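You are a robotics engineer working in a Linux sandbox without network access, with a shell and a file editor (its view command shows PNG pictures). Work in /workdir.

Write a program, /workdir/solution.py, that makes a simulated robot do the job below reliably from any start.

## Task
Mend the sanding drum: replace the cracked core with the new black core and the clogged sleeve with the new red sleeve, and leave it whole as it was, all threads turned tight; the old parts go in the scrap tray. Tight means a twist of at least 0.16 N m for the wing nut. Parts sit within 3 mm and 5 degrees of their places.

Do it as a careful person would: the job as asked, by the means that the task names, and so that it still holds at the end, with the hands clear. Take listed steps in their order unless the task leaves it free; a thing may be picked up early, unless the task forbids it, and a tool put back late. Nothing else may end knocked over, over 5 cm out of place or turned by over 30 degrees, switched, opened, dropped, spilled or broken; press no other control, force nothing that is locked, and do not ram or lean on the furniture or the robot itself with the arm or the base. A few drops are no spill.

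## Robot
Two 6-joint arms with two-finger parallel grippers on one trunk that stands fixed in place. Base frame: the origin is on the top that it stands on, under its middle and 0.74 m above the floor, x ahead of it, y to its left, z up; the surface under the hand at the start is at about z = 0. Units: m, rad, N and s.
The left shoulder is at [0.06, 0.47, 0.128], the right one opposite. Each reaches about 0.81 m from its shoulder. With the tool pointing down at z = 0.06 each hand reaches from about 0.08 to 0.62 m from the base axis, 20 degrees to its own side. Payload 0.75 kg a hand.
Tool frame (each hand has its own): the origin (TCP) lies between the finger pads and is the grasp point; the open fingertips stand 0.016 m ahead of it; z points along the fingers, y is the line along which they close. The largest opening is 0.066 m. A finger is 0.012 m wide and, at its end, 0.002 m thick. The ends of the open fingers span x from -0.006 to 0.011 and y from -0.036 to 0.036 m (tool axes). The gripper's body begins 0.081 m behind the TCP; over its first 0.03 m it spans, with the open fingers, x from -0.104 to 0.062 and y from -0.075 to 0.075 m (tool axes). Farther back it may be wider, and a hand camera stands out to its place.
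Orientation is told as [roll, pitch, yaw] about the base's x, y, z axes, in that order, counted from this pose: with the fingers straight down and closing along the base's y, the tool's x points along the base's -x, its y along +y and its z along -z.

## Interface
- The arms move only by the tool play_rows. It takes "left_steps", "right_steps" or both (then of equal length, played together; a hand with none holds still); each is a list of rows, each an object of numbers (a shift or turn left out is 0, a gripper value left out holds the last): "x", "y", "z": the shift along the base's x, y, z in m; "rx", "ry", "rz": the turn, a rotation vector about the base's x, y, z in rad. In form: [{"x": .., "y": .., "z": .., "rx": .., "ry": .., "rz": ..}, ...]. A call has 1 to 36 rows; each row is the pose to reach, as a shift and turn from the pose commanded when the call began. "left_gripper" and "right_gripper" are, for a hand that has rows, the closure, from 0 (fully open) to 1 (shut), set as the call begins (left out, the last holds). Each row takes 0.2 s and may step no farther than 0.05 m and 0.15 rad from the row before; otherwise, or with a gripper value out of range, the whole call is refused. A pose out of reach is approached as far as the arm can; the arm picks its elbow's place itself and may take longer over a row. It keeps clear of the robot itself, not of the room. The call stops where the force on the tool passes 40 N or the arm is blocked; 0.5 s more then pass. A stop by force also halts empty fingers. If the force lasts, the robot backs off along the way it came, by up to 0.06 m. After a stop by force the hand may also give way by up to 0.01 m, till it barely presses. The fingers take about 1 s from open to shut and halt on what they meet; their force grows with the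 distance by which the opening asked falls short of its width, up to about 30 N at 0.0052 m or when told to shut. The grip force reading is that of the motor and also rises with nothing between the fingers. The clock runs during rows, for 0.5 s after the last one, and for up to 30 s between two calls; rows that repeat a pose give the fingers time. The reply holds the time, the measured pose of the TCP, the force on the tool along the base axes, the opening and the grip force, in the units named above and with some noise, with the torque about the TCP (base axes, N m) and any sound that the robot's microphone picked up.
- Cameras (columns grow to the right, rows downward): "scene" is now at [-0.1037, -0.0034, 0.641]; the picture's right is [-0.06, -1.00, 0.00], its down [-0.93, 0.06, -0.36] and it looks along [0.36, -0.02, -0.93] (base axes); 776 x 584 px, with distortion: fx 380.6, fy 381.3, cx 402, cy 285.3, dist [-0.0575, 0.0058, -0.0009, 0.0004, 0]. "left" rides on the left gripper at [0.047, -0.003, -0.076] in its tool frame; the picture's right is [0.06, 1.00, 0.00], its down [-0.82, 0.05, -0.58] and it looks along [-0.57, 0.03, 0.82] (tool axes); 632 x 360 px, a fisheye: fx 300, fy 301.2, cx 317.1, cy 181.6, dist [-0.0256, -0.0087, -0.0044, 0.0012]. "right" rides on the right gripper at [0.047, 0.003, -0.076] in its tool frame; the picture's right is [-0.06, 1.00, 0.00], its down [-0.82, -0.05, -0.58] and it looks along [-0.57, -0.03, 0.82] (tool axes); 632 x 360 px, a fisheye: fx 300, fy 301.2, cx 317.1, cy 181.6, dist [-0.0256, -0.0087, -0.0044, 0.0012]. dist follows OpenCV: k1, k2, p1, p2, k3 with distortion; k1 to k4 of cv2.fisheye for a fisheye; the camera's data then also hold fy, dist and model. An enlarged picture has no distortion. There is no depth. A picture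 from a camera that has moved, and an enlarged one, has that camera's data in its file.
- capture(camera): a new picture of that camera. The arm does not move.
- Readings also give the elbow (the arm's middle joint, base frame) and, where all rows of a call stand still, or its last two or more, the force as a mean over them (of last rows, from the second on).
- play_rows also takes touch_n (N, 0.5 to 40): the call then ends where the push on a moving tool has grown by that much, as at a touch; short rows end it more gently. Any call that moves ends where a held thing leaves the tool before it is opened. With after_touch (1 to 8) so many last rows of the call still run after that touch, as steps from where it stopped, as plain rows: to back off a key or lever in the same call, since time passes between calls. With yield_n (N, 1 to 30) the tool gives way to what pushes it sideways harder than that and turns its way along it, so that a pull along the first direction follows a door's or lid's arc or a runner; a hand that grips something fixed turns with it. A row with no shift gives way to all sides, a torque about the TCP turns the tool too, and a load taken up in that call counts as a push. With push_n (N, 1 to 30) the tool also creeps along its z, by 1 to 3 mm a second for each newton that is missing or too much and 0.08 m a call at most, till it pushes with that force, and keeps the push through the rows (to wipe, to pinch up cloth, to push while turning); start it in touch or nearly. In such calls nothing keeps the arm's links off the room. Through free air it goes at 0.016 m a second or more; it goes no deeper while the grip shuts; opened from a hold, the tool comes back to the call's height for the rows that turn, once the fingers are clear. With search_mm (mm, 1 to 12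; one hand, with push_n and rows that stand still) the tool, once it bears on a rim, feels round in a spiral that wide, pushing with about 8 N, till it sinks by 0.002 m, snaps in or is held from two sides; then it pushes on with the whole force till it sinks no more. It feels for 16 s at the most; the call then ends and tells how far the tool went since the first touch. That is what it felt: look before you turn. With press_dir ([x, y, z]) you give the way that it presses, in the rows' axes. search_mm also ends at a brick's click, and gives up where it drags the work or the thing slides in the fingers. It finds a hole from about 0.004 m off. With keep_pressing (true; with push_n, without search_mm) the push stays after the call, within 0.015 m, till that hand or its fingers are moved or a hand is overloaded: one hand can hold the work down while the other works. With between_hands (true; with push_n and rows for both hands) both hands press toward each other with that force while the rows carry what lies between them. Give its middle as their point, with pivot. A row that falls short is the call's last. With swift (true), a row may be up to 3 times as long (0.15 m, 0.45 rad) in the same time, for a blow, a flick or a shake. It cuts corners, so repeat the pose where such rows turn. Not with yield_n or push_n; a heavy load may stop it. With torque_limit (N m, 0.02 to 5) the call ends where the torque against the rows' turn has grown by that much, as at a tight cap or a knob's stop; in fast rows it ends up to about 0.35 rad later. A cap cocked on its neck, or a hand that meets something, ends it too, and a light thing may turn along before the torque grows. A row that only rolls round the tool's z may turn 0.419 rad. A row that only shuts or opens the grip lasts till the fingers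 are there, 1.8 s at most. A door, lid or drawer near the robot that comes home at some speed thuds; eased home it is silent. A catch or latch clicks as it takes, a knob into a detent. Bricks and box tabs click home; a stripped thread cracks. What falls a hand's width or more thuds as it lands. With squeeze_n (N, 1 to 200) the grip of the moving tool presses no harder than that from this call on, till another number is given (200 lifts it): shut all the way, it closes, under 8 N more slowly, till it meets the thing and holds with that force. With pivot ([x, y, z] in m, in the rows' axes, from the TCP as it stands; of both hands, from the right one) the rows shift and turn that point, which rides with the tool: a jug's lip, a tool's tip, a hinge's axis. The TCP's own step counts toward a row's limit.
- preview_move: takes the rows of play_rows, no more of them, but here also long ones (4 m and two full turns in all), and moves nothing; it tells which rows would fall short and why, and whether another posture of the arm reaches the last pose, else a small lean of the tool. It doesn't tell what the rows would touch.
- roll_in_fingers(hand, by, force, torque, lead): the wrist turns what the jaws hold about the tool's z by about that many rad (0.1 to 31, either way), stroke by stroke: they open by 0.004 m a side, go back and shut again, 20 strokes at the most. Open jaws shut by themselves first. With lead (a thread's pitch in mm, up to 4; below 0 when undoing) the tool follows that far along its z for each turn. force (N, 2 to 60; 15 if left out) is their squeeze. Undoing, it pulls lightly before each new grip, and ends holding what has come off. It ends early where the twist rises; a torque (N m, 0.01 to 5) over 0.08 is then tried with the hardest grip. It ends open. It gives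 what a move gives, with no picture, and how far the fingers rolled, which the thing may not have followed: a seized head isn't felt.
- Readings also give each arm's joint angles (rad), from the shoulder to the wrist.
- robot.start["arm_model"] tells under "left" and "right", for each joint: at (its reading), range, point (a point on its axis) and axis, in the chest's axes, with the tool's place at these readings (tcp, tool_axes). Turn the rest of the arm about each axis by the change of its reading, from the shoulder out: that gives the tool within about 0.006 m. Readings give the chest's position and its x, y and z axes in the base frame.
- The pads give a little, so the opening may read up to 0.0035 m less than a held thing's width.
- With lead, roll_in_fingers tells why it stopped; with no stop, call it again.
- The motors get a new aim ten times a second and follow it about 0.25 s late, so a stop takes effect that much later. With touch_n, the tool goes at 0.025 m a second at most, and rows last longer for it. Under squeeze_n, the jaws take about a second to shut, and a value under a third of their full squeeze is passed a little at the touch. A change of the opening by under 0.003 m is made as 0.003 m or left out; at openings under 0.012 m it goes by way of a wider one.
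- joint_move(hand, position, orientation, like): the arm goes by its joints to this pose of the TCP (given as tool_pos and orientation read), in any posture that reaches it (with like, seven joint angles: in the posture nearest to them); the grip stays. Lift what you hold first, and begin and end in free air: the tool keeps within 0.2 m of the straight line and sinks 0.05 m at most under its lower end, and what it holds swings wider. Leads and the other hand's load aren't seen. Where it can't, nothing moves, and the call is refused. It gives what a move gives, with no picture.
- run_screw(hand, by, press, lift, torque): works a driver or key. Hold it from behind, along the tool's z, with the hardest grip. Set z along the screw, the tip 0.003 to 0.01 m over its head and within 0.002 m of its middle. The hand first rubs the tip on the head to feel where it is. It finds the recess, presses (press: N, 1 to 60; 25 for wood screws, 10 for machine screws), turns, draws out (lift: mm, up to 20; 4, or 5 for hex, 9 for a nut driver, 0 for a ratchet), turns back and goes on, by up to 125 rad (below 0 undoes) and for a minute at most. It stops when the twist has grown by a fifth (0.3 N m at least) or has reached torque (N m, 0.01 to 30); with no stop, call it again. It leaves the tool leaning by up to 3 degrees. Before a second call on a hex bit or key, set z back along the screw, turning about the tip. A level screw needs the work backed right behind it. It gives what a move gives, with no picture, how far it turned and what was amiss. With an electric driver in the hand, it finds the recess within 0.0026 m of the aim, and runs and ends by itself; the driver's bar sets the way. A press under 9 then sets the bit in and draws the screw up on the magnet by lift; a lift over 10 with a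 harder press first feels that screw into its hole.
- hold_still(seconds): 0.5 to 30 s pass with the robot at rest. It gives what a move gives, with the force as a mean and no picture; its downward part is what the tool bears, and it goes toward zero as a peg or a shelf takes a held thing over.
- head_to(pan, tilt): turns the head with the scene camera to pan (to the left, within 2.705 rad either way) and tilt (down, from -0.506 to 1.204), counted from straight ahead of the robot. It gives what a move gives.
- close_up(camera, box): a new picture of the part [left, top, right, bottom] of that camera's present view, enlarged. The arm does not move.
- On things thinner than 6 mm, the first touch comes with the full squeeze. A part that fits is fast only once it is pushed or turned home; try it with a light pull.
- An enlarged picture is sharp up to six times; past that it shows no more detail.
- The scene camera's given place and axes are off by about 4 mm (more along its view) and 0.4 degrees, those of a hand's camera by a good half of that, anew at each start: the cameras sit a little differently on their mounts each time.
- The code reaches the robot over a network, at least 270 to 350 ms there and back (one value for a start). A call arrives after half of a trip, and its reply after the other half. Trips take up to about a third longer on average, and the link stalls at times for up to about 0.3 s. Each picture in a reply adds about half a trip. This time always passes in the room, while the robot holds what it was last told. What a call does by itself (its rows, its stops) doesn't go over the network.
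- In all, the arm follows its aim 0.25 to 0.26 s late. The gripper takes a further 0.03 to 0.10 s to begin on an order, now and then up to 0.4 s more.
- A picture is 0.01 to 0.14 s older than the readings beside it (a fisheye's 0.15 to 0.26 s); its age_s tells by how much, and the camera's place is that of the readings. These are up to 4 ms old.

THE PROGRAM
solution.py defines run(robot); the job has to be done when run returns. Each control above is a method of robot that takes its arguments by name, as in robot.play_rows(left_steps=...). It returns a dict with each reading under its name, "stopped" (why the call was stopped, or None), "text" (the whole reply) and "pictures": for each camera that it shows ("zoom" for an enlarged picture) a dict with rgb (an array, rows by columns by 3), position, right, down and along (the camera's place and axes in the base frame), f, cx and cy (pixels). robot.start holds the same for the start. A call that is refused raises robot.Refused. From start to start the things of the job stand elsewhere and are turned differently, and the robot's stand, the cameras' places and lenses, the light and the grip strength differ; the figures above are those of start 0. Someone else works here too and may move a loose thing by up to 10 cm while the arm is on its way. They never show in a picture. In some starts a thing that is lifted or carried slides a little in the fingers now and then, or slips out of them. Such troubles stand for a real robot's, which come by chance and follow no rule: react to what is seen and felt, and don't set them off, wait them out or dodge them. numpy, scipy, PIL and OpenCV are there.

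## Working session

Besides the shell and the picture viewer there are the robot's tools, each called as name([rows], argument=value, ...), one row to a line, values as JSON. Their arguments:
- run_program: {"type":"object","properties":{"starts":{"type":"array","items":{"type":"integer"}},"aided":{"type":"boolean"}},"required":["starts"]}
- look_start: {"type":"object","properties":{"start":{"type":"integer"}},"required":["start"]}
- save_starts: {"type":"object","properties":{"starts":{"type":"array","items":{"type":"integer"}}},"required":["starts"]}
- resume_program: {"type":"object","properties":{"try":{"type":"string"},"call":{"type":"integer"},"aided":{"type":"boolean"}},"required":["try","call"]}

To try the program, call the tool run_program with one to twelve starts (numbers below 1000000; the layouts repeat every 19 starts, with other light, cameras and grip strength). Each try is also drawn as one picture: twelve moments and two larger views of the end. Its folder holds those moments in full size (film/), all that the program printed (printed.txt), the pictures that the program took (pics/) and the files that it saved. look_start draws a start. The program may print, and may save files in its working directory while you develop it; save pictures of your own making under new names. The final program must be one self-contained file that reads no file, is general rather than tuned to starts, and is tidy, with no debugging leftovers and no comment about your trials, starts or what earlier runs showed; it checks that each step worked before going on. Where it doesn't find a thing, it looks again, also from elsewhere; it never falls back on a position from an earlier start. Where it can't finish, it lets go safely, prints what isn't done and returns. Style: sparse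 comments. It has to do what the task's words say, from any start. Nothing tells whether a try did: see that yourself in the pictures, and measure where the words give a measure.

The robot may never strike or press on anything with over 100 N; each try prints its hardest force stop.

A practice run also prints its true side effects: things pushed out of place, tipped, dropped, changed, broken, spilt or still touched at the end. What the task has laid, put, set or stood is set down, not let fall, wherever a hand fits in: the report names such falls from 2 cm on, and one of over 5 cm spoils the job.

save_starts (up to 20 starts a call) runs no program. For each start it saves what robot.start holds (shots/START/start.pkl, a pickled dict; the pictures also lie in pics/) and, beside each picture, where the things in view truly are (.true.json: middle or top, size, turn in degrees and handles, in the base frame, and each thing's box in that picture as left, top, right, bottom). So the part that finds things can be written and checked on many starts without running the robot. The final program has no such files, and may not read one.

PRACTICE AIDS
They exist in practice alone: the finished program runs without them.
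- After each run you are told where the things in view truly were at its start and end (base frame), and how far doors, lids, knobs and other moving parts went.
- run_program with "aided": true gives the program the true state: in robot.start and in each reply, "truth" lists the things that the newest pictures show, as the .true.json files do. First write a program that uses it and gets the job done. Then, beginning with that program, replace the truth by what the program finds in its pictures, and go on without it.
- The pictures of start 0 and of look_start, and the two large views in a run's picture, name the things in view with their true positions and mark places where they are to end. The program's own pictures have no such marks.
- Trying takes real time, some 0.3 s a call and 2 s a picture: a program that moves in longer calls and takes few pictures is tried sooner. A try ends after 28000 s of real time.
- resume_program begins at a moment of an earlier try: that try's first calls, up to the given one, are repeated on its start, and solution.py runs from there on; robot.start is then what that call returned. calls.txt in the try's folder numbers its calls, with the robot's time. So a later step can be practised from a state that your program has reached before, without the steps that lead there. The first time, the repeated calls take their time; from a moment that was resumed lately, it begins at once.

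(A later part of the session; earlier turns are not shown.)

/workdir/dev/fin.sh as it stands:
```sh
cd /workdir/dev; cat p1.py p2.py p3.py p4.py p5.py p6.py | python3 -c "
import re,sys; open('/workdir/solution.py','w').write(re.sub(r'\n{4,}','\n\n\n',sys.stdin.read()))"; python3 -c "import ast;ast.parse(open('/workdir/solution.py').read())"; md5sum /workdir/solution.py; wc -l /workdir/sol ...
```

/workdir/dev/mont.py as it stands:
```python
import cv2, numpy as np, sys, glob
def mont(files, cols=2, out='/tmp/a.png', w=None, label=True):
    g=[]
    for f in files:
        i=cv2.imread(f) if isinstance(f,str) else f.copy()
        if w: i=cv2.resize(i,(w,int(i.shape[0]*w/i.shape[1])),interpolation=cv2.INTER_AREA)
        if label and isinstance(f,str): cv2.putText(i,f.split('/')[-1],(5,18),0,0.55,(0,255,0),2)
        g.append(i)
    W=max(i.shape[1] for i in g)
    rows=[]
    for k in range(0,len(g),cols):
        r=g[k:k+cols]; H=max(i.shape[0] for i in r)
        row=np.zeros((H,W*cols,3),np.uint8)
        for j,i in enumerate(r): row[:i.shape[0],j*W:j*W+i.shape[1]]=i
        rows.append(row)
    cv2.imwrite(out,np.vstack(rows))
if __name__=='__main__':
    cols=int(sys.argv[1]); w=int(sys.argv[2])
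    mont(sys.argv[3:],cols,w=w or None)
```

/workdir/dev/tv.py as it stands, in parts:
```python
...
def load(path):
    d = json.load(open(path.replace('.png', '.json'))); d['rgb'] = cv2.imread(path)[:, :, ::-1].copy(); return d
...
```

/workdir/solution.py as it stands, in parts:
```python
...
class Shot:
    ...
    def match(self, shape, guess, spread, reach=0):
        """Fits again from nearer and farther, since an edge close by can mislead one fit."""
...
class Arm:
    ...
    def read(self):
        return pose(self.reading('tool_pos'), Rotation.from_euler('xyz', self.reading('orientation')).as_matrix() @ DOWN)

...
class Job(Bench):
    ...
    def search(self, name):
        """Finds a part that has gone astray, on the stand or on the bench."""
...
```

run_program(starts=[134,141,142,144,146,123], aided=true)

```text
start 134: the program ran to its end; ended at 698 s after 394 calls; force stops 0; side effects: none; picture: runs/056_start134/film.png
truly, at the start (base frame, m): guide wheel middle [0.3, 0.09, 0.068], turned -90.0 degrees; black core middle [0.197, 0.394, 0.025], turned 142.0 degrees; red sleeve middle [0.212, 0.269, 0.025], turned 114.0 degrees; clamp washer middle [0.3, 0.09, 0.13], turned -90.0 degrees; wing nut middle [0.3, 0.09, 0.149], turned -90.0 degrees; clogged sleeve middle [0.3, 0.09, 0.099], turned -90.0 degrees; scrap tray top [0.167, -0.215, 0.004], turned -93.0 degrees; oil can middle [0.63, 0.62, 0.093], turned -60.0 degrees; scrap tray middle [0.167, -0.215, 0.018], turned -93.0 degrees
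truly, at the end (base frame, m): guide wheel middle [0.301, 0.09, 0.068], turned -90.0 degrees; black core middle [0.3, 0.09, 0.099], turned 132.0 degrees; red sleeve middle [0.3, 0.089, 0.099], turned 109.0 degrees; clamp washer middle [0.351, 0.27, 0.006], turned -67.0 degrees; wing nut middle [0.151, 0.09, 0.012], turned 14.0 degrees; cracked core middle [0.165, -0.251, 0.029], turned -86.0 degrees; clogged sleeve middle [0.169, -0.179, 0.029], turned -73.0 degrees; scrap tray top [0.168, -0.213, 0.004], turned -93.0 degrees; leaflet middle [0.538, -0.018, 0.133], turned -82.0 degrees; scrap tray middle [0.168, -0.213, 0.018], turned -93.0 degrees
Trying again: the washer has left the fingers.
Trying again: the cracked core has left the fingers.

start 141: the program ran to its end; ended at 609 s after 340 calls; force stops 0; side effects: none; picture: runs/056_start141/film.png
truly, at the start (base frame, m): guide wheel middle [0.3, -0.06, 0.068], turned -90.0 degrees; black core middle [0.135, 0.053, 0.025], turned -164.0 degrees; red sleeve middle [0.277, 0.085, 0.025], turned 94.0 degrees; clamp washer middle [0.3, -0.06, 0.13], turned -90.0 degrees; wing nut middle [0.3, -0.06, 0.149], turned -90.0 degrees; clogged sleeve middle [0.3, -0.06, 0.099], turned -90.0 degrees; scrap tray top [0.356, -0.344, 0.004], turned -118.0 degrees; scrap tray middle [0.356, -0.344, 0.018], turned -118.0 degrees; leaflet middle [0.542, 0.044, 0.133], turned -89.0 degrees; oil can middle [0.63, 0.47, 0.093], turned -60.0 degrees
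truly, at the end (base frame, m): guide wheel middle [0.3, -0.061, 0.068], turned -90.0 degrees; black core middle [0.301, -0.06, 0.099], turned 105.0 degrees; red sleeve middle [0.301, -0.061, 0.099], turned 88.0 degrees; clamp washer middle [0.188, -0.208, 0.006], turned -87.0 degrees; wing nut middle [0.148, -0.087, 0.012], turned -14.0 degrees; cracked core middle [0.342, -0.376, 0.029], turned -88.0 degrees; clogged sleeve middle [0.374, -0.312, 0.029], turned -94.0 degrees; scrap tray top [0.356, -0.344, 0.004], turned -118.0 degrees; leaflet middle [0.542, 0.044, 0.133], turned -89.0 degrees; scrap tray middle [0.356, -0.344, 0.018], turned -118.0 degrees

start 142: the program ran to its end; ended at 632 s after 345 calls; force stops 0; side effects: none; picture: runs/056_start142/film.png
truly, at the start (base frame, m): guide wheel middle [0.25, 0.04, 0.068], turned -90.0 degrees; black core middle [0.131, -0.012, 0.025], turned 65.0 degrees; red sleeve middle [0.299, 0.209, 0.025], turned -87.0 degrees; clamp washer middle [0.25, 0.04, 0.13], turned -90.0 degrees; wing nut middle [0.25, 0.04, 0.149], turned -90.0 degrees; clogged sleeve middle [0.25, 0.04, 0.099], turned -90.0 degrees; scrap tray top [0.224, -0.226, 0.004], turned -85.0 degrees; leaflet middle [0.5, 0.057, 0.133], turned -84.0 degrees; scrap tray middle [0.224, -0.226, 0.018], turned -85.0 degrees
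truly, at the end (base frame, m): guide wheel middle [0.249, 0.04, 0.068], turned -90.0 degrees; black core middle [0.25, 0.04, 0.099], turned 12.0 degrees; red sleeve middle [0.25, 0.039, 0.099], turned -105.0 degrees; clamp washer middle [0.166, 0.269, 0.006], turned -84.0 degrees; wing nut middle [0.107, 0.148, 0.012], turned 9.0 degrees; cracked core middle [0.225, -0.265, 0.029], turned -67.0 degrees; clogged sleeve middle [0.222, -0.195, 0.029], turned -71.0 degrees; scrap tray top [0.225, -0.224, 0.004], turned -85.0 degrees; leaflet middle [0.5, 0.057, 0.133], turned -84.0 degrees; scrap tray middle [0.225, -0.224, 0.018], turned -85.0 degrees

start 144: the program ran to its end; ended at 590 s after 343 calls; force stops 0; side effects: none; picture: runs/056_start144/film.png
truly, at the start (base frame, m): guide wheel middle [0.25, -0.06, 0.068], turned -90.0 degrees; black core middle [0.252, 0.289, 0.025], turned -172.0 degrees; red sleeve middle [0.208, 0.192, 0.025], turned -150.0 degrees; clamp washer middle [0.25, -0.06, 0.13], turned -90.0 degrees; wing nut middle [0.25, -0.06, 0.149], turned -90.0 degrees; clogged sleeve middle [0.25, -0.06, 0.099], turned -90.0 degrees; scrap tray top [0.187, -0.238, 0.004], turned -79.0 degrees; leaflet middle [0.446, -0.009, 0.133], turned -100.0 degrees; scrap tray middle [0.187, -0.238, 0.018], turned -79.0 degrees
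truly, at the end (base frame, m): guide wheel middle [0.251, -0.06, 0.068], turned -90.0 degrees; black core middle [0.25, -0.06, 0.099], turned 115.0 degrees; red sleeve middle [0.25, -0.061, 0.099], turned -159.0 degrees; clamp washer middle [0.35, -0.309, 0.006], turned -170.0 degrees; wing nut middle [0.131, -0.065, 0.012], turned -23.0 degrees; cracked core middle [0.193, -0.273, 0.029], turned -57.0 degrees; clogged sleeve middle [0.18, -0.205, 0.029], turned -75.0 degrees; scrap tray top [0.187, -0.238, 0.004], turned -79.0 degrees; leaflet middle [0.446, -0.009, 0.133], turned -100.0 degrees; scrap tray middle [0.187, -0.238, 0.018], turned -79.0 degrees
Trying again: the black core is not where it was.

start 146: the program ran to its end; ended at 591 s after 332 calls; force stops 0; side effects: none; picture: runs/056_start146/film.png
truly, at the start (base frame, m): guide wheel middle [0.3, -0.01, 0.068], turned -90.0 degrees; black core middle [0.327, 0.171, 0.025], turned 15.0 degrees; red sleeve middle [0.162, 0.253, 0.025], turned 60.0 degrees; clamp washer middle [0.3, -0.01, 0.13], turned -90.0 degrees; wing nut middle [0.3, -0.01, 0.149], turned -90.0 degrees; clogged sleeve middle [0.3, -0.01, 0.099], turned -90.0 degrees; scrap tray top [0.169, -0.286, 0.004], turned -51.0 degrees; scrap tray middle [0.169, -0.286, 0.018], turned -51.0 degrees; leaflet middle [0.597, -0.002, 0.133], turned -85.0 degrees
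truly, at the end (base frame, m): guide wheel middle [0.3, -0.01, 0.068], turned -91.0 degrees; black core middle [0.3, -0.011, 0.099], turned -1.0 degrees; red sleeve middle [0.3, -0.011, 0.099], turned 61.0 degrees; clamp washer middle [0.149, -0.067, 0.006], turned -77.0 degrees; wing nut middle [0.33, -0.189, 0.012], turned -44.0 degrees; cracked core middle [0.191, -0.314, 0.029], turned -34.0 degrees; clogged sleeve middle [0.146, -0.257, 0.029], turned -41.0 degrees; scrap tray top [0.169, -0.286, 0.004], turned -51.0 degrees; leaflet middle [0.597, -0.002, 0.133], turned -85.0 degrees; scrap tray middle [0.169, -0.286, 0.018], turned -51.0 degrees

start 123: the program ran to its end; ended at 659 s after 356 calls; force stops 0; side effects: none; picture: runs/056_start123/film.png
truly, at the start (base frame, m): guide wheel middle [0.25, 0.04, 0.068], turned -90.0 degrees; black core middle [0.131, -0.012, 0.025], turned 65.0 degrees; red sleeve middle [0.299, 0.209, 0.025], turned -87.0 degrees; clamp washer middle [0.25, 0.04, 0.13], turned -90.0 degrees; wing nut middle [0.25, 0.04, 0.149], turned -90.0 degrees; clogged sleeve middle [0.25, 0.04, 0.099], turned -90.0 degrees; scrap tray top [0.224, -0.226, 0.004], turned -85.0 degrees; scrap tray middle [0.224, -0.226, 0.018], turned -85.0 degrees; leaflet middle [0.5, 0.057, 0.133], turned -84.0 degrees
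truly, at the end (base frame, m): guide wheel middle [0.25, 0.04, 0.068], turned -90.0 degrees; black core middle [0.25, 0.04, 0.099], turned 13.0 degrees; red sleeve middle [0.25, 0.04, 0.099], turned -105.0 degrees; clamp washer middle [0.168, 0.268, 0.006], turned -85.0 degrees; wing nut middle [0.107, 0.146, 0.012], turned -4.0 degrees; cracked core middle [0.227, -0.263, 0.029], turned -67.0 degrees; clogged sleeve middle [0.223, -0.191, 0.029], turned -73.0 degrees; scrap tray top [0.225, -0.224, 0.004], turned -85.0 degrees; leaflet middle [0.5, 0.057, 0.133], turned -84.0 degrees; scrap tray middle [0.225, -0.224, 0.018], turned -85.0 degrees
```

```bash
cd /workdir/dev; cp old/final_053.py ../solution.py; cat > t50.py <<'E'
import re,glob,sys,numpy as np
for p in sorted(glob.glob('/workdir/runs/%s_*/trace.txt'%sys.argv[1])):
    rows={}; q=[]
    for l in open(p):
        m=re.search(r'fit see_spindle q(\S+)',l)
        if m: q.append(m[1])
        m=re.match(r'(\d+) \S+ RUB \w+ \w+ d (\d+) tilt (\S+) h (\S+) st (\S+ \S+ \S+) \[.*\] \[.*\] \D*\[(.*?)\] \S+ t(\d+) > \D*\[(.*?)\] \S+ t(\d+)',l)
        if m:
            rows.setdefault((m[2],m[3]),[]).append((float(m[4]),np.array(m[5].split(),float),np.array(m[6].split(),float),int(m[7]),q[-2:]))
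    print(p.split('/')[3])
    for k,v in rows.items():
        print('  ',k,'ok',sum(r[0]<149 for r in v),'/',len(v),'h',[round(r[0]) for r in v],'true',np.mean([r[2] for r in v],0).round(1),'sd',np.std([r[2][:2] for r in v],0).round(1),'t',[r[3] for r in v],'stand',np.mean([r[1] for r in v],0).round(1),'q',' '.join('/'.join(r[4]) for r in v[:3]))
E
python3 t50.py 056
```

```text
056_start123
   ('18', '0.35') ok 6 / 6 h [145, 144, 146, 143, 145, 140] true [249.2  38.2 185.2] sd [0.4 0.7] t [1, 1, 1, 1, 1, 0] stand [248.1  37.9   0.4] q 0.98/0.78 1.00/0.78 1.00/0.65
   ('10', '0.35') ok 5 / 6 h [143, 146, 146, 148, 146, 152] true [248.8  37.7 184.7] sd [0.4 0.5] t [0, 0, 1, 0, 0, 0] stand [248.   37.6   0.3] q 1.00/1.00 1.00/0.94 1.00/0.00
056_start134
   ('28', '0.00') ok 6 / 6 h [143, 145, 145, 142, 143, 144] true [299.7  91.  186.5] sd [0.5 0.6] t [0, 0, 0, 0, 0, 0] stand [299.2  89.2   0.4] q 0.73/1.00 0.79/0.97 0.75/1.00
   ('10', '0.00') ok 6 / 6 h [145, 144, 146, 144, 145, 144] true [300.3  90.3 186.5] sd [0.5 0.5] t [0, 0, 0, 0, 0, 0] stand [299.7  89.    0.5] q 0.82/0.00 0.86/0.00 0.86/0.00
056_start141
   ('22', '0.20') ok 6 / 6 h [143, 144, 143, 144, 144, 145] true [299.5 -61.  185.5] sd [0.5 1. ] t [0, 0, 0, 0, 0, 0] stand [ 3.014e+02 -6.100e+01  1.000e-01] q 0.62/0.95 0.76/0.72 0.59/0.97
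   ('10', '0.20') ok 6 / 6 h [144, 144, 144, 144, 144, 142] true [300.  -61.3 184. ] sd [0.6 0.5] t [0, 0, 0, 0, 0, 0] stand [302.  -61.2  -1. ] q 1.00/0.00 0.99/0.00 0.99/0.00
056_start142
   ('18', '0.35') ok 6 / 6 h [147, 147, 144, 147, 144, 146] true [249.   38.3 185.8] sd [0.8 0.5] t [1, 1, 0, 0, 1, 0] stand [248.7  36.7   0.7] q 1.00/0.82 1.00/0.82 0.98/0.95
   ('10', '0.35') ok 6 / 6 h [147, 145, 144, 145, 144, 145] true [249.2  38.3 185.2] sd [0.4 0.5] t [1, 0, 1, 0, 1, 0] stand [248.7  36.3   0.3] q 1.00/0.00 1.00/1.00 1.00/0.82
056_start144
   ('18', '0.35') ok 6 / 6 h [140, 142, 146, 146, 145, 141] true [250.2 -59.2 184.8] sd [0.4 0.4] t [0, 1, 0, 0, 0, 0] stand [250.3 -56.1  -0.6] q 0.55/0.97 0.60/1.00 0.45/0.97
   ('10', '0.35') ok 5 / 6 h [142, 146, 150, 144, 144, 144] true [250.2 -59.  185.2] sd [0.4 0. ] t [0, 0, 0, 0, 0, 0] stand [ 2.499e+02 -5.610e+01 -1.000e-01] q 0.98/1.00 0.98/1.00 0.97/1.00
056_start146
   ('22', '0.20') ok 6 / 6 h [144, 149, 144, 145, 143, 145] true [299.8  -9.  186.8] sd [0.4 0. ] t [0, 0, 0, 0, 0, 0] stand [297.9 -10.7   0.6] q 0.86/0.90 0.95/0.93 0.92/0.95
   ('10', '0.20') ok 6 / 6 h [147, 142, 143, 144, 146, 144] true [300.   -8.8 185.7] sd [0.6 0.9] t [0, 1, 0, 0, 0, 0] stand [ 2.982e+02 -1.090e+01 -2.000e-01] q 1.00/0.00 1.00/0.00 1.00/0.00
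```

```bash
cd /workdir/dev; sh fin.sh; cp ../solution.py old/final_057.py; diff old/final_053.py ../solution.py; python3 - <<'E'
import ast,re,collections
src=open('/workdir/solution.py').read(); t=ast.parse(src)
words=collections.Counter(re.findall(r'[A-Za-z_]\w*',src))
names={n.name for n in ast.walk(t) if isinstance(n,(ast.FunctionDef,ast.ClassDef))}|{n.id for n in ast.walk(t) if isinstance(n,ast.Name) and isinstance(n.ctx,ast.Store)}|{a.asname or a.name.split('.')[0] for n in ast.walk(t) if isinstance(n,(ast.Import,ast.ImportFrom)) for a in n.names}
print('used once:',[n for n in names if words[n]<2]); print('longest line',max(map(len,src.split('\n'))))
print([l for l in src.split('\n') if l.strip().startswith('#')])
E
```

```text
91940217a64161d4760fa4c125819cd3  /workdir/solution.py
1411 /workdir/solution.py
600c600
<     return upright(*(.01 if tilt > 0 else .028) * np.array([np.cos(heading(T)), np.sin(heading(T))])) @ T
---
>     return upright(*(.028 - .03 * tilt) * np.array([np.cos(heading(T)), np.sin(heading(T))])) @ T
1236c1236
<         squash = [1.025, .97, 1] if hand.load == 'black core' else 1
---
>         squash = [1.025, .97, 1] if hand.load == 'black core' and hand.reading('grip_width') < .044 else 1
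used once: []
longest line 125
['# A shape is a list of convex pieces, from the top down: points, look of the edge, group for the coarse search.', '# Size, height and colour of the patch that a thing makes on the bench.', '# How a part may come to rest: lean of its axis, and roll about it.', '# Opening on the part, height of the grip over its foot, reach of the fingertips past that, squeeze.', '# Boxes round the open hand in its own axes: lowest and highest corner.', "# The robot's own parts on the bench: the leaning post of its head, and the foot of an arm."]
```

run_program(starts=[153,154,155,156,157,158,159,160,161,162,163,164])

```text
start 153: the program ran to its end; ended at 810 s after 391 calls; force stops 0; side effects: none; picture: runs/057_start153/film.png
truly, at the start (base frame, m): guide wheel middle [0.3, 0.09, 0.068], turned -90.0 degrees; black core middle [0.197, 0.394, 0.025], turned 142.0 degrees; red sleeve middle [0.212, 0.269, 0.025], turned 114.0 degrees; clamp washer middle [0.3, 0.09, 0.13], turned -90.0 degrees; wing nut middle [0.3, 0.09, 0.149], turned -90.0 degrees; clogged sleeve middle [0.3, 0.09, 0.099], turned -90.0 degrees; scrap tray top [0.167, -0.215, 0.004], turned -93.0 degrees; scrap tray middle [0.167, -0.215, 0.018], turned -93.0 degrees
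truly, at the end (base frame, m): guide wheel middle [0.3, 0.09, 0.068], turned -89.0 degrees; black core middle [0.3, 0.09, 0.099], turned 88.0 degrees; red sleeve middle [0.299, 0.09, 0.099], turned 111.0 degrees; clamp washer middle [0.3, 0.09, 0.13], turned -90.0 degrees; wing nut middle [0.3, 0.09, 0.149], turned 33.0 degrees; cracked core middle [0.166, -0.252, 0.029], turned -64.0 degrees; clogged sleeve middle [0.168, -0.175, 0.029], turned -73.0 degrees; scrap tray top [0.167, -0.213, 0.004], turned -93.0 degrees; scrap tray middle [0.167, -0.213, 0.018], turned -93.0 degrees
The sanding drum is mended.

start 154: the program ran to its end; ended at 818 s after 395 calls; force stops 0; side effects: none; picture: runs/057_start154/film.png
truly, at the start (base frame, m): guide wheel middle [0.3, 0.09, 0.068], turned -90.0 degrees; black core middle [0.406, 0.124, 0.025], turned -120.0 degrees; red sleeve middle [0.32, 0.251, 0.025], turned -37.0 degrees; clamp washer middle [0.3, 0.09, 0.13], turned -90.0 degrees; wing nut middle [0.3, 0.09, 0.149], turned -90.0 degrees; clogged sleeve middle [0.3, 0.09, 0.099], turned -90.0 degrees; scrap tray top [0.368, -0.099, 0.004], turned -62.0 degrees; scrap tray middle [0.368, -0.099, 0.018], turned -62.0 degrees; leaflet middle [0.622, 0.151, 0.133], turned -89.0 degrees
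truly, at the end (base frame, m): guide wheel middle [0.301, 0.09, 0.068], turned -91.0 degrees; black core middle [0.3, 0.09, 0.099], turned -147.0 degrees; red sleeve middle [0.3, 0.09, 0.099], turned -54.0 degrees; clamp washer middle [0.3, 0.09, 0.13], turned -90.0 degrees; wing nut middle [0.3, 0.09, 0.149], turned 35.0 degrees; cracked core middle [0.387, -0.132, 0.029], turned -42.0 degrees; clogged sleeve middle [0.352, -0.064, 0.029], turned -65.0 degrees; scrap tray top [0.369, -0.097, 0.004], turned -62.0 degrees
The sanding drum is mended.

start 155: the program ran to its end; ended at 808 s after 393 calls; force stops 0; side effects: none; picture: runs/057_start155/film.png
truly, at the start (base frame, m): guide wheel middle [0.15, 0.09, 0.068], turned -90.0 degrees; black core middle [0.201, 0.234, 0.025], turned -144.0 degrees; red sleeve middle [0.046, 0.127, 0.025], turned 147.0 degrees; clamp washer middle [0.15, 0.09, 0.13], turned -90.0 degrees; wing nut middle [0.15, 0.09, 0.149], turned -90.0 degrees; clogged sleeve middle [0.15, 0.09, 0.099], turned -90.0 degrees; scrap tray top [0.186, -0.256, 0.004], turned -60.0 degrees; leaflet middle [0.434, 0.216, 0.133], turned -84.0 degrees; scrap tray middle [0.186, -0.256, 0.018], turned -60.0 degrees
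truly, at the end (base frame, m): guide wheel middle [0.15, 0.089, 0.068], turned -90.0 degrees; black core middle [0.15, 0.09, 0.099], turned 171.0 degrees; red sleeve middle [0.151, 0.089, 0.099], turned 135.0 degrees; clamp washer middle [0.151, 0.09, 0.13], turned -90.0 degrees; wing nut middle [0.15, 0.09, 0.149], turned -159.0 degrees; cracked core middle [0.206, -0.288, 0.029], turned -80.0 degrees; clogged sleeve middle [0.171, -0.226, 0.029], turned -105.0 degrees; scrap tray top [0.186, -0.255, 0.004], turned -60.0 degrees; oil can middle [0.48, 0.62, 0.093], turned -60.0 degrees; leaflet middle [0.434, 0.216, 0.133], turned -84.0 degrees; scrap tray middle [0.186, -0.255, 0.018], turned -60.0 degrees
Trying again: the black core is not where it was.
The sanding drum is mended.

start 156: the program ran to its end; ended at 832 s after 400 calls; force stops 0; side effects: none; picture: runs/057_start156/film.png
truly, at the start (base frame, m): guide wheel middle [0.2, 0.09, 0.068], turned -90.0 degrees; black core middle [0.005, 0.248, 0.025], turned 39.0 degrees; red sleeve middle [0.092, 0.104, 0.025], turned 59.0 degrees; clamp washer middle [0.2, 0.09, 0.13], turned -90.0 degrees; wing nut middle [0.2, 0.09, 0.149], turned -90.0 degrees; clogged sleeve middle [0.2, 0.09, 0.099], turned -90.0 degrees; scrap tray top [0.259, -0.258, 0.004], turned -93.0 degrees; leaflet middle [0.411, 0.222, 0.133], turned -82.0 degrees; scrap tray middle [0.259, -0.258, 0.018], turned -93.0 degrees
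truly, at the end (base frame, m): guide wheel middle [0.2, 0.089, 0.068], turned -89.0 degrees; black core middle [0.2, 0.09, 0.099], turned 72.0 degrees; red sleeve middle [0.2, 0.089, 0.099], turned 87.0 degrees; clamp washer middle [0.2, 0.09, 0.13], turned -72.0 degrees; wing nut middle [0.2, 0.09, 0.149], turned 22.0 degrees; cracked core middle [0.257, -0.294, 0.029], turned -82.0 degrees; clogged sleeve middle [0.261, -0.22, 0.029], turned -103.0 degrees; scrap tray top [0.26, -0.256, 0.004], turned -93.0 degrees; leaflet middle [0.411, 0.222, 0.133], turned -82.0 degrees; scrap tray middle [0.26, -0.256, 0.018], turned -93.0 degrees; oil can middle [0.53, 0.62, 0.093], turned -60.0 degrees
Trying again: the cracked core has left the fingers.
The sanding drum is mended.

start 157: the program ran to its end; ended at 778 s after 382 calls; force stops 0; side effects: none; picture: runs/057_start157/film.png
truly, at the start (base frame, m): guide wheel middle [0.25, 0.04, 0.068], turned -90.0 degrees; black core middle [0.203, 0.162, 0.025], turned -24.0 degrees; red sleeve middle [0.352, 0.354, 0.025], turned 63.0 degrees; clamp washer middle [0.25, 0.04, 0.13], turned -90.0 degrees; wing nut middle [0.25, 0.04, 0.149], turned -90.0 degrees; clogged sleeve middle [0.25, 0.04, 0.099], turned -90.0 degrees; scrap tray top [0.178, -0.221, 0.004], turned -114.0 degrees; leaflet middle [0.459, -0.08, 0.133], turned -81.0 degrees; scrap tray middle [0.178, -0.221, 0.018], turned -114.0 degrees
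truly, at the end (base frame, m): guide wheel middle [0.25, 0.039, 0.068], turned -89.0 degrees; black core middle [0.249, 0.04, 0.099], turned -66.0 degrees; red sleeve middle [0.249, 0.039, 0.099], turned 1.0 degrees; clamp washer middle [0.25, 0.04, 0.13], turned -90.0 degrees; wing nut middle [0.25, 0.04, 0.149], turned 11.0 degrees; cracked core middle [0.163, -0.255, 0.029], turned -95.0 degrees; clogged sleeve middle [0.193, -0.188, 0.029], turned -99.0 degrees; scrap tray top [0.179, -0.22, 0.004], turned -114.0 degrees; scrap tray middle [0.179, -0.22, 0.018], turned -114.0 degrees; oil can middle [0.58, 0.57, 0.093], turned -60.0 degrees
The sanding drum is mended.

start 158: the program ran to its end; ended at 735 s after 373 calls; force stops 0; side effects: none; picture: runs/057_start158/film.png
truly, at the start (base frame, m): guide wheel middle [0.25, -0.06, 0.068], turned -90.0 degrees; black core middle [0.344, -0.062, 0.025], turned 26.0 degrees; red sleeve middle [0.16, 0.272, 0.025], turned -118.0 degrees; clamp washer middle [0.25, -0.06, 0.13], turned -90.0 degrees; wing nut middle [0.25, -0.06, 0.149], turned -90.0 degrees; clogged sleeve middle [0.25, -0.06, 0.099], turned -90.0 degrees; scrap tray top [0.326, -0.33, 0.004], turned -82.0 degrees; oil can middle [0.58, 0.47, 0.093], turned -60.0 degrees; scrap tray middle [0.326, -0.33, 0.018], turned -82.0 degrees; leaflet middle [0.561, 0.006, 0.133], turned -90.0 degrees
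truly, at the end (base frame, m): guide wheel middle [0.25, -0.06, 0.068], turned -90.0 degrees; black core middle [0.25, -0.061, 0.099], turned 82.0 degrees; red sleeve middle [0.25, -0.061, 0.099], turned -112.0 degrees; clamp washer middle [0.25, -0.06, 0.13], turned -90.0 degrees; wing nut middle [0.25, -0.06, 0.149], turned -19.0 degrees; cracked core middle [0.333, -0.366, 0.029], turned -65.0 degrees; clogged sleeve middle [0.32, -0.285, 0.029], turned -63.0 degrees; scrap tray top [0.326, -0.33, 0.004], turned -82.0 degrees; scrap tray middle [0.326, -0.33, 0.018], turned -82.0 degrees; oil can middle [0.58, 0.47, 0.093], turned -60.0 degrees
The sanding drum is mended.

start 159: the program ran to its end; ended at 820 s after 412 calls; force stops 0; side effects: none; picture: runs/057_start159/film.png
truly, at the start (base frame, m): guide wheel middle [0.25, 0.09, 0.068], turned -90.0 degrees; black core middle [0.321, 0.333, 0.025], turned -32.0 degrees; red sleeve middle [0.227, 0.25, 0.025], turned -161.0 degrees; clamp washer middle [0.25, 0.09, 0.13], turned -90.0 degrees; wing nut middle [0.25, 0.09, 0.149], turned -90.0 degrees; clogged sleeve middle [0.25, 0.09, 0.099], turned -90.0 degrees; scrap tray top [0.114, -0.188, 0.004], turned -118.0 degrees; leaflet middle [0.533, 0.208, 0.133], turned -80.0 degrees; oil can middle [0.58, 0.62, 0.093], turned -60.0 degrees
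truly, at the end (base frame, m): guide wheel middle [0.25, 0.089, 0.068], turned -91.0 degrees; black core middle [0.249, 0.09, 0.099], turned -68.0 degrees; red sleeve middle [0.249, 0.089, 0.099], turned -172.0 degrees; clamp washer middle [0.25, 0.09, 0.13], turned -90.0 degrees; wing nut middle [0.25, 0.09, 0.149], turned 27.0 degrees; cracked core middle [0.095, -0.218, 0.029], turned -99.0 degrees; clogged sleeve middle [0.134, -0.156, 0.029], turned -104.0 degrees; scrap tray top [0.115, -0.186, 0.004], turned -118.0 degrees; oil can middle [0.58, 0.62, 0.093], turned -60.0 degrees; leaflet middle [0.533, 0.208, 0.133], turned -80.0 degrees
Trying again: the cracked core has left the fingers.
The sanding drum is mended.

start 160: the program ran to its end; ended at 753 s after 386 calls; force stops 0; side effects: none; picture: runs/057_start160/film.png
truly, at the start (base frame, m): guide wheel middle [0.3, -0.06, 0.068], turned -90.0 degrees; black core middle [0.135, 0.053, 0.025], turned -164.0 degrees; red sleeve middle [0.277, 0.085, 0.025], turned 94.0 degrees; clamp washer middle [0.3, -0.06, 0.13], turned -90.0 degrees; wing nut middle [0.3, -0.06, 0.149], turned -90.0 degrees; clogged sleeve middle [0.3, -0.06, 0.099], turned -90.0 degrees; scrap tray top [0.356, -0.344, 0.004], turned -118.0 degrees; scrap tray middle [0.356, -0.344, 0.018], turned -118.0 degrees; oil can middle [0.63, 0.47, 0.093], turned -60.0 degrees
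truly, at the end (base frame, m): guide wheel middle [0.3, -0.06, 0.068], turned -91.0 degrees; black core middle [0.301, -0.06, 0.099], turned 144.0 degrees; red sleeve middle [0.301, -0.06, 0.099], turned 88.0 degrees; clamp washer middle [0.3, -0.06, 0.13], turned -90.0 degrees; wing nut middle [0.3, -0.06, 0.149], turned -25.0 degrees; cracked core middle [0.341, -0.374, 0.029], turned -102.0 degrees; clogged sleeve middle [0.372, -0.315, 0.029], turned -95.0 degrees; scrap tray top [0.356, -0.344, 0.004], turned -118.0 degrees; scrap tray middle [0.356, -0.344, 0.018], turned -118.0 degrees; oil can middle [0.63, 0.47, 0.093], turned -60.0 degrees
The sanding drum is mended.

start 161: the program ran to its end; ended at 804 s after 402 calls; force stops 0; side effects: none; picture: runs/057_start161/film.png
truly, at the start (base frame, m): guide wheel middle [0.25, 0.04, 0.068], turned -90.0 degrees; black core middle [0.131, -0.012, 0.025], turned 65.0 degrees; red sleeve middle [0.299, 0.209, 0.025], turned -87.0 degrees; clamp washer middle [0.25, 0.04, 0.13], turned -90.0 degrees; wing nut middle [0.25, 0.04, 0.149], turned -90.0 degrees; clogged sleeve middle [0.25, 0.04, 0.099], turned -90.0 degrees; scrap tray top [0.224, -0.226, 0.004], turned -85.0 degrees; leaflet middle [0.5, 0.057, 0.133], turned -84.0 degrees; scrap tray middle [0.224, -0.226, 0.018], turned -85.0 degrees
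truly, at the end (base frame, m): guide wheel middle [0.251, 0.04, 0.068], turned -88.0 degrees; black core middle [0.25, 0.04, 0.099], turned 15.0 degrees; red sleeve middle [0.25, 0.039, 0.099], turned -104.0 degrees; clamp washer middle [0.249, 0.04, 0.13], turned -86.0 degrees; wing nut middle [0.25, 0.04, 0.149], turned 23.0 degrees; cracked core middle [0.226, -0.264, 0.029], turned -82.0 degrees; clogged sleeve middle [0.222, -0.192, 0.029], turned -86.0 degrees; scrap tray top [0.225, -0.225, 0.004], turned -85.0 degrees; scrap tray middle [0.225, -0.225, 0.018], turned -85.0 degrees; oil can middle [0.58, 0.57, 0.093], turned -60.0 degrees
Trying again: the washer has left the fingers.
The sanding drum is mended.

start 162: the program ran to its end; ended at 809 s after 384 calls; force stops 0; side effects: none; picture: runs/057_start162/film.png
truly, at the start (base frame, m): guide wheel middle [0.3, 0.04, 0.068], turned -90.0 degrees; black core middle [0.247, 0.283, 0.025], turned 170.0 degrees; red sleeve middle [0.294, 0.157, 0.025], turned -171.0 degrees; clamp washer middle [0.3, 0.04, 0.13], turned -90.0 degrees; wing nut middle [0.3, 0.04, 0.149], turned -90.0 degrees; clogged sleeve middle [0.3, 0.04, 0.099], turned -90.0 degrees; scrap tray top [0.174, -0.149, 0.004], turned -79.0 degrees; leaflet middle [0.482, -0.077, 0.133], turned -89.0 degrees
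truly, at the end (base frame, m): guide wheel middle [0.3, 0.04, 0.068], turned -89.0 degrees; black core middle [0.3, 0.04, 0.099], turned 40.0 degrees; red sleeve middle [0.3, 0.04, 0.099], turned 138.0 degrees; clamp washer middle [0.3, 0.04, 0.13], turned 156.0 degrees; wing nut middle [0.3, 0.04, 0.149], turned 98.0 degrees; cracked core middle [0.181, -0.189, 0.029], turned -27.0 degrees; clogged sleeve middle [0.169, -0.112, 0.029], turned -67.0 degrees; scrap tray top [0.174, -0.149, 0.004], turned -79.0 degrees; oil can middle [0.63, 0.57, 0.093], turned -60.0 degrees
The sanding drum is mended.

start 163: the program ran to its end; ended at 764 s after 379 calls; force stops 0; side effects: none; picture: runs/057_start163/film.png
truly, at the start (base frame, m): guide wheel middle [0.25, -0.06, 0.068], turned -90.0 degrees; black core middle [0.252, 0.289, 0.025], turned -172.0 degrees; red sleeve middle [0.208, 0.192, 0.025], turned -150.0 degrees; clamp washer middle [0.25, -0.06, 0.13], turned -90.0 degrees; wing nut middle [0.25, -0.06, 0.149], turned -90.0 degrees; clogged sleeve middle [0.25, -0.06, 0.099], turned -90.0 degrees; scrap tray top [0.187, -0.239, 0.004], turned -79.0 degrees; leaflet middle [0.446, -0.009, 0.133], turned -100.0 degrees; scrap tray middle [0.187, -0.239, 0.018], turned -79.0 degrees
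truly, at the end (base frame, m): guide wheel middle [0.25, -0.06, 0.068], turned -90.0 degrees; black core middle [0.25, -0.06, 0.099], turned 175.0 degrees; red sleeve middle [0.251, -0.061, 0.099], turned -155.0 degrees; clamp washer middle [0.25, -0.06, 0.13], turned -94.0 degrees; wing nut middle [0.25, -0.06, 0.149], turned -16.0 degrees; cracked core middle [0.193, -0.275, 0.029], turned -58.0 degrees; clogged sleeve middle [0.181, -0.206, 0.029], turned -61.0 degrees; scrap tray top [0.187, -0.238, 0.004], turned -79.0 degrees; scrap tray middle [0.187, -0.238, 0.018], turned -79.0 degrees; oil can middle [0.58, 0.47, 0.093], turned -60.0 degrees
The sanding drum is mended.

start 164: the program ran to its end; ended at 806 s after 378 calls; force stops 0; side effects: none; picture: runs/057_start164/film.png
truly, at the start (base frame, m): guide wheel middle [0.3, 0.04, 0.068], turned -90.0 degrees; black core middle [0.194, 0.11, 0.025], turned 25.0 degrees; red sleeve middle [0.363, 0.177, 0.025], turned 21.0 degrees; clamp washer middle [0.3, 0.04, 0.13], turned -90.0 degrees; wing nut middle [0.3, 0.04, 0.149], turned -90.0 degrees; clogged sleeve middle [0.3, 0.04, 0.099], turned -90.0 degrees; scrap tray top [0.257, -0.167, 0.004], turned -86.0 degrees; scrap tray middle [0.257, -0.167, 0.018], turned -86.0 degrees; leaflet middle [0.548, 0.064, 0.133], turned -85.0 degrees
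truly, at the end (base frame, m): guide wheel middle [0.301, 0.04, 0.068], turned -90.0 degrees; black core middle [0.3, 0.04, 0.099], turned 33.0 degrees; red sleeve middle [0.3, 0.04, 0.099], turned 4.0 degrees; clamp washer middle [0.3, 0.04, 0.13], turned -90.0 degrees; wing nut middle [0.3, 0.04, 0.149], turned 33.0 degrees; cracked core middle [0.259, -0.206, 0.029], turned -59.0 degrees; clogged sleeve middle [0.257, -0.128, 0.029], turned -66.0 degrees; scrap tray top [0.257, -0.166, 0.004], turned -86.0 degrees; scrap tray middle [0.257, -0.166, 0.018], turned -86.0 degrees; oil can middle [0.63, 0.57, 0.093], turned -60.0 degrees
The sanding drum is mended.
```

```bash
cd /workdir/dev; python3 - <<'E'
import glob, cv2, numpy as np, pickle
from mont import mont
ims=[]
for d in sorted(glob.glob('/workdir/runs/057_*')):
    f=sorted(glob.glob(d+'/pics/*.png'),key=lambda p:int(p.split('/')[-1].split('_')[0]))
    k=max(i for i,p in enumerate(f[:-3]) if 'zoom' in p and 'scene' in f[i+1] and 'scene' in f[i+2])
    for p in f[k],f[-1]:
        im=cv2.resize(cv2.imread(p),(250,250) if p==f[k] else (250,188),interpolation=cv2.INTER_AREA); cv2.putText(im,d[-3:],(4,18),0,.6,(0,200,0),2); ims.append(im)
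mont(ims,6)
for d in sorted(glob.glob('/workdir/runs/05[245]_*')):
    L=pickle.load(open(d+'/log.pkl','rb'))
    k=max(i for i,x in enumerate(L) if x[2].get('torque_limit'))
    side='left' if 'left_steps' in L[k][2] else 'right'
    free=[round(x[3][side+'_torque'][2],2) for x in L[:k] if x[2].get('torque_limit')]
    print(d[-12:],'free strokes',free[-4:],'then',[round(x[3][side+'_torque'][2],2) for x in L[k:k+12] if side+'_torque' in x[3]])
E
md5sum ../solution.py old/final_057.py /workdir/runs/057_start153/solution.py
```

```text
/052_start83 free strokes [0.07, 0.06, 0.06, 0.04] then [-0.01, 0.12, 0.22, 0.21, 0.24, 0.26, 0.27, 0.27, 0.28, 0.34, 0.33, 0.32]
054_start142 free strokes [0.07, 0.06, 0.03, 0.01] then [0.07, 0.12, 0.21, 0.2, 0.23, 0.23, 0.28, 0.29, 0.22, 0.33, 0.3, 0.31]
054_start143 free strokes [0.08, 0.06, 0.05, 0.2] then [0.11, 0.24, 0.39, 0.0, 0.01, -0.04, -0.01, -0.01, 0.0, 0.03]
055_start123 free strokes [0.08, 0.04, 0.03, 0.04] then [0.07, 0.09, 0.2, 0.23, 0.21, 0.24, 0.25, 0.27, 0.26, 0.27, 0.3, 0.29]
055_start141 free strokes [0.04, 0.07, 0.04, 0.07] then [0.03, 0.09, 0.19, 0.21, 0.24, 0.22, 0.26, 0.28, 0.27, 0.3, 0.29, 0.33]
055_start142 free strokes [0.06, 0.03, 0.03, 0.04] then [0.0, 0.09, 0.23, 0.25, 0.23, 0.27, 0.26, 0.31, 0.3, 0.32, 0.32, 0.32]
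055_start143 free strokes [0.05, 0.06, 0.02, 0.04] then [0.03, 0.14, 0.23, 0.3, 0.28, 0.31, 0.29, 0.33, 0.32, 0.33, 0.33, 0.35]
91940217a64161d4760fa4c125819cd3  ../solution.py
91940217a64161d4760fa4c125819cd3  old/final_057.py
91940217a64161d4760fa4c125819cd3  /workdir/runs/057_start153/solution.py
```

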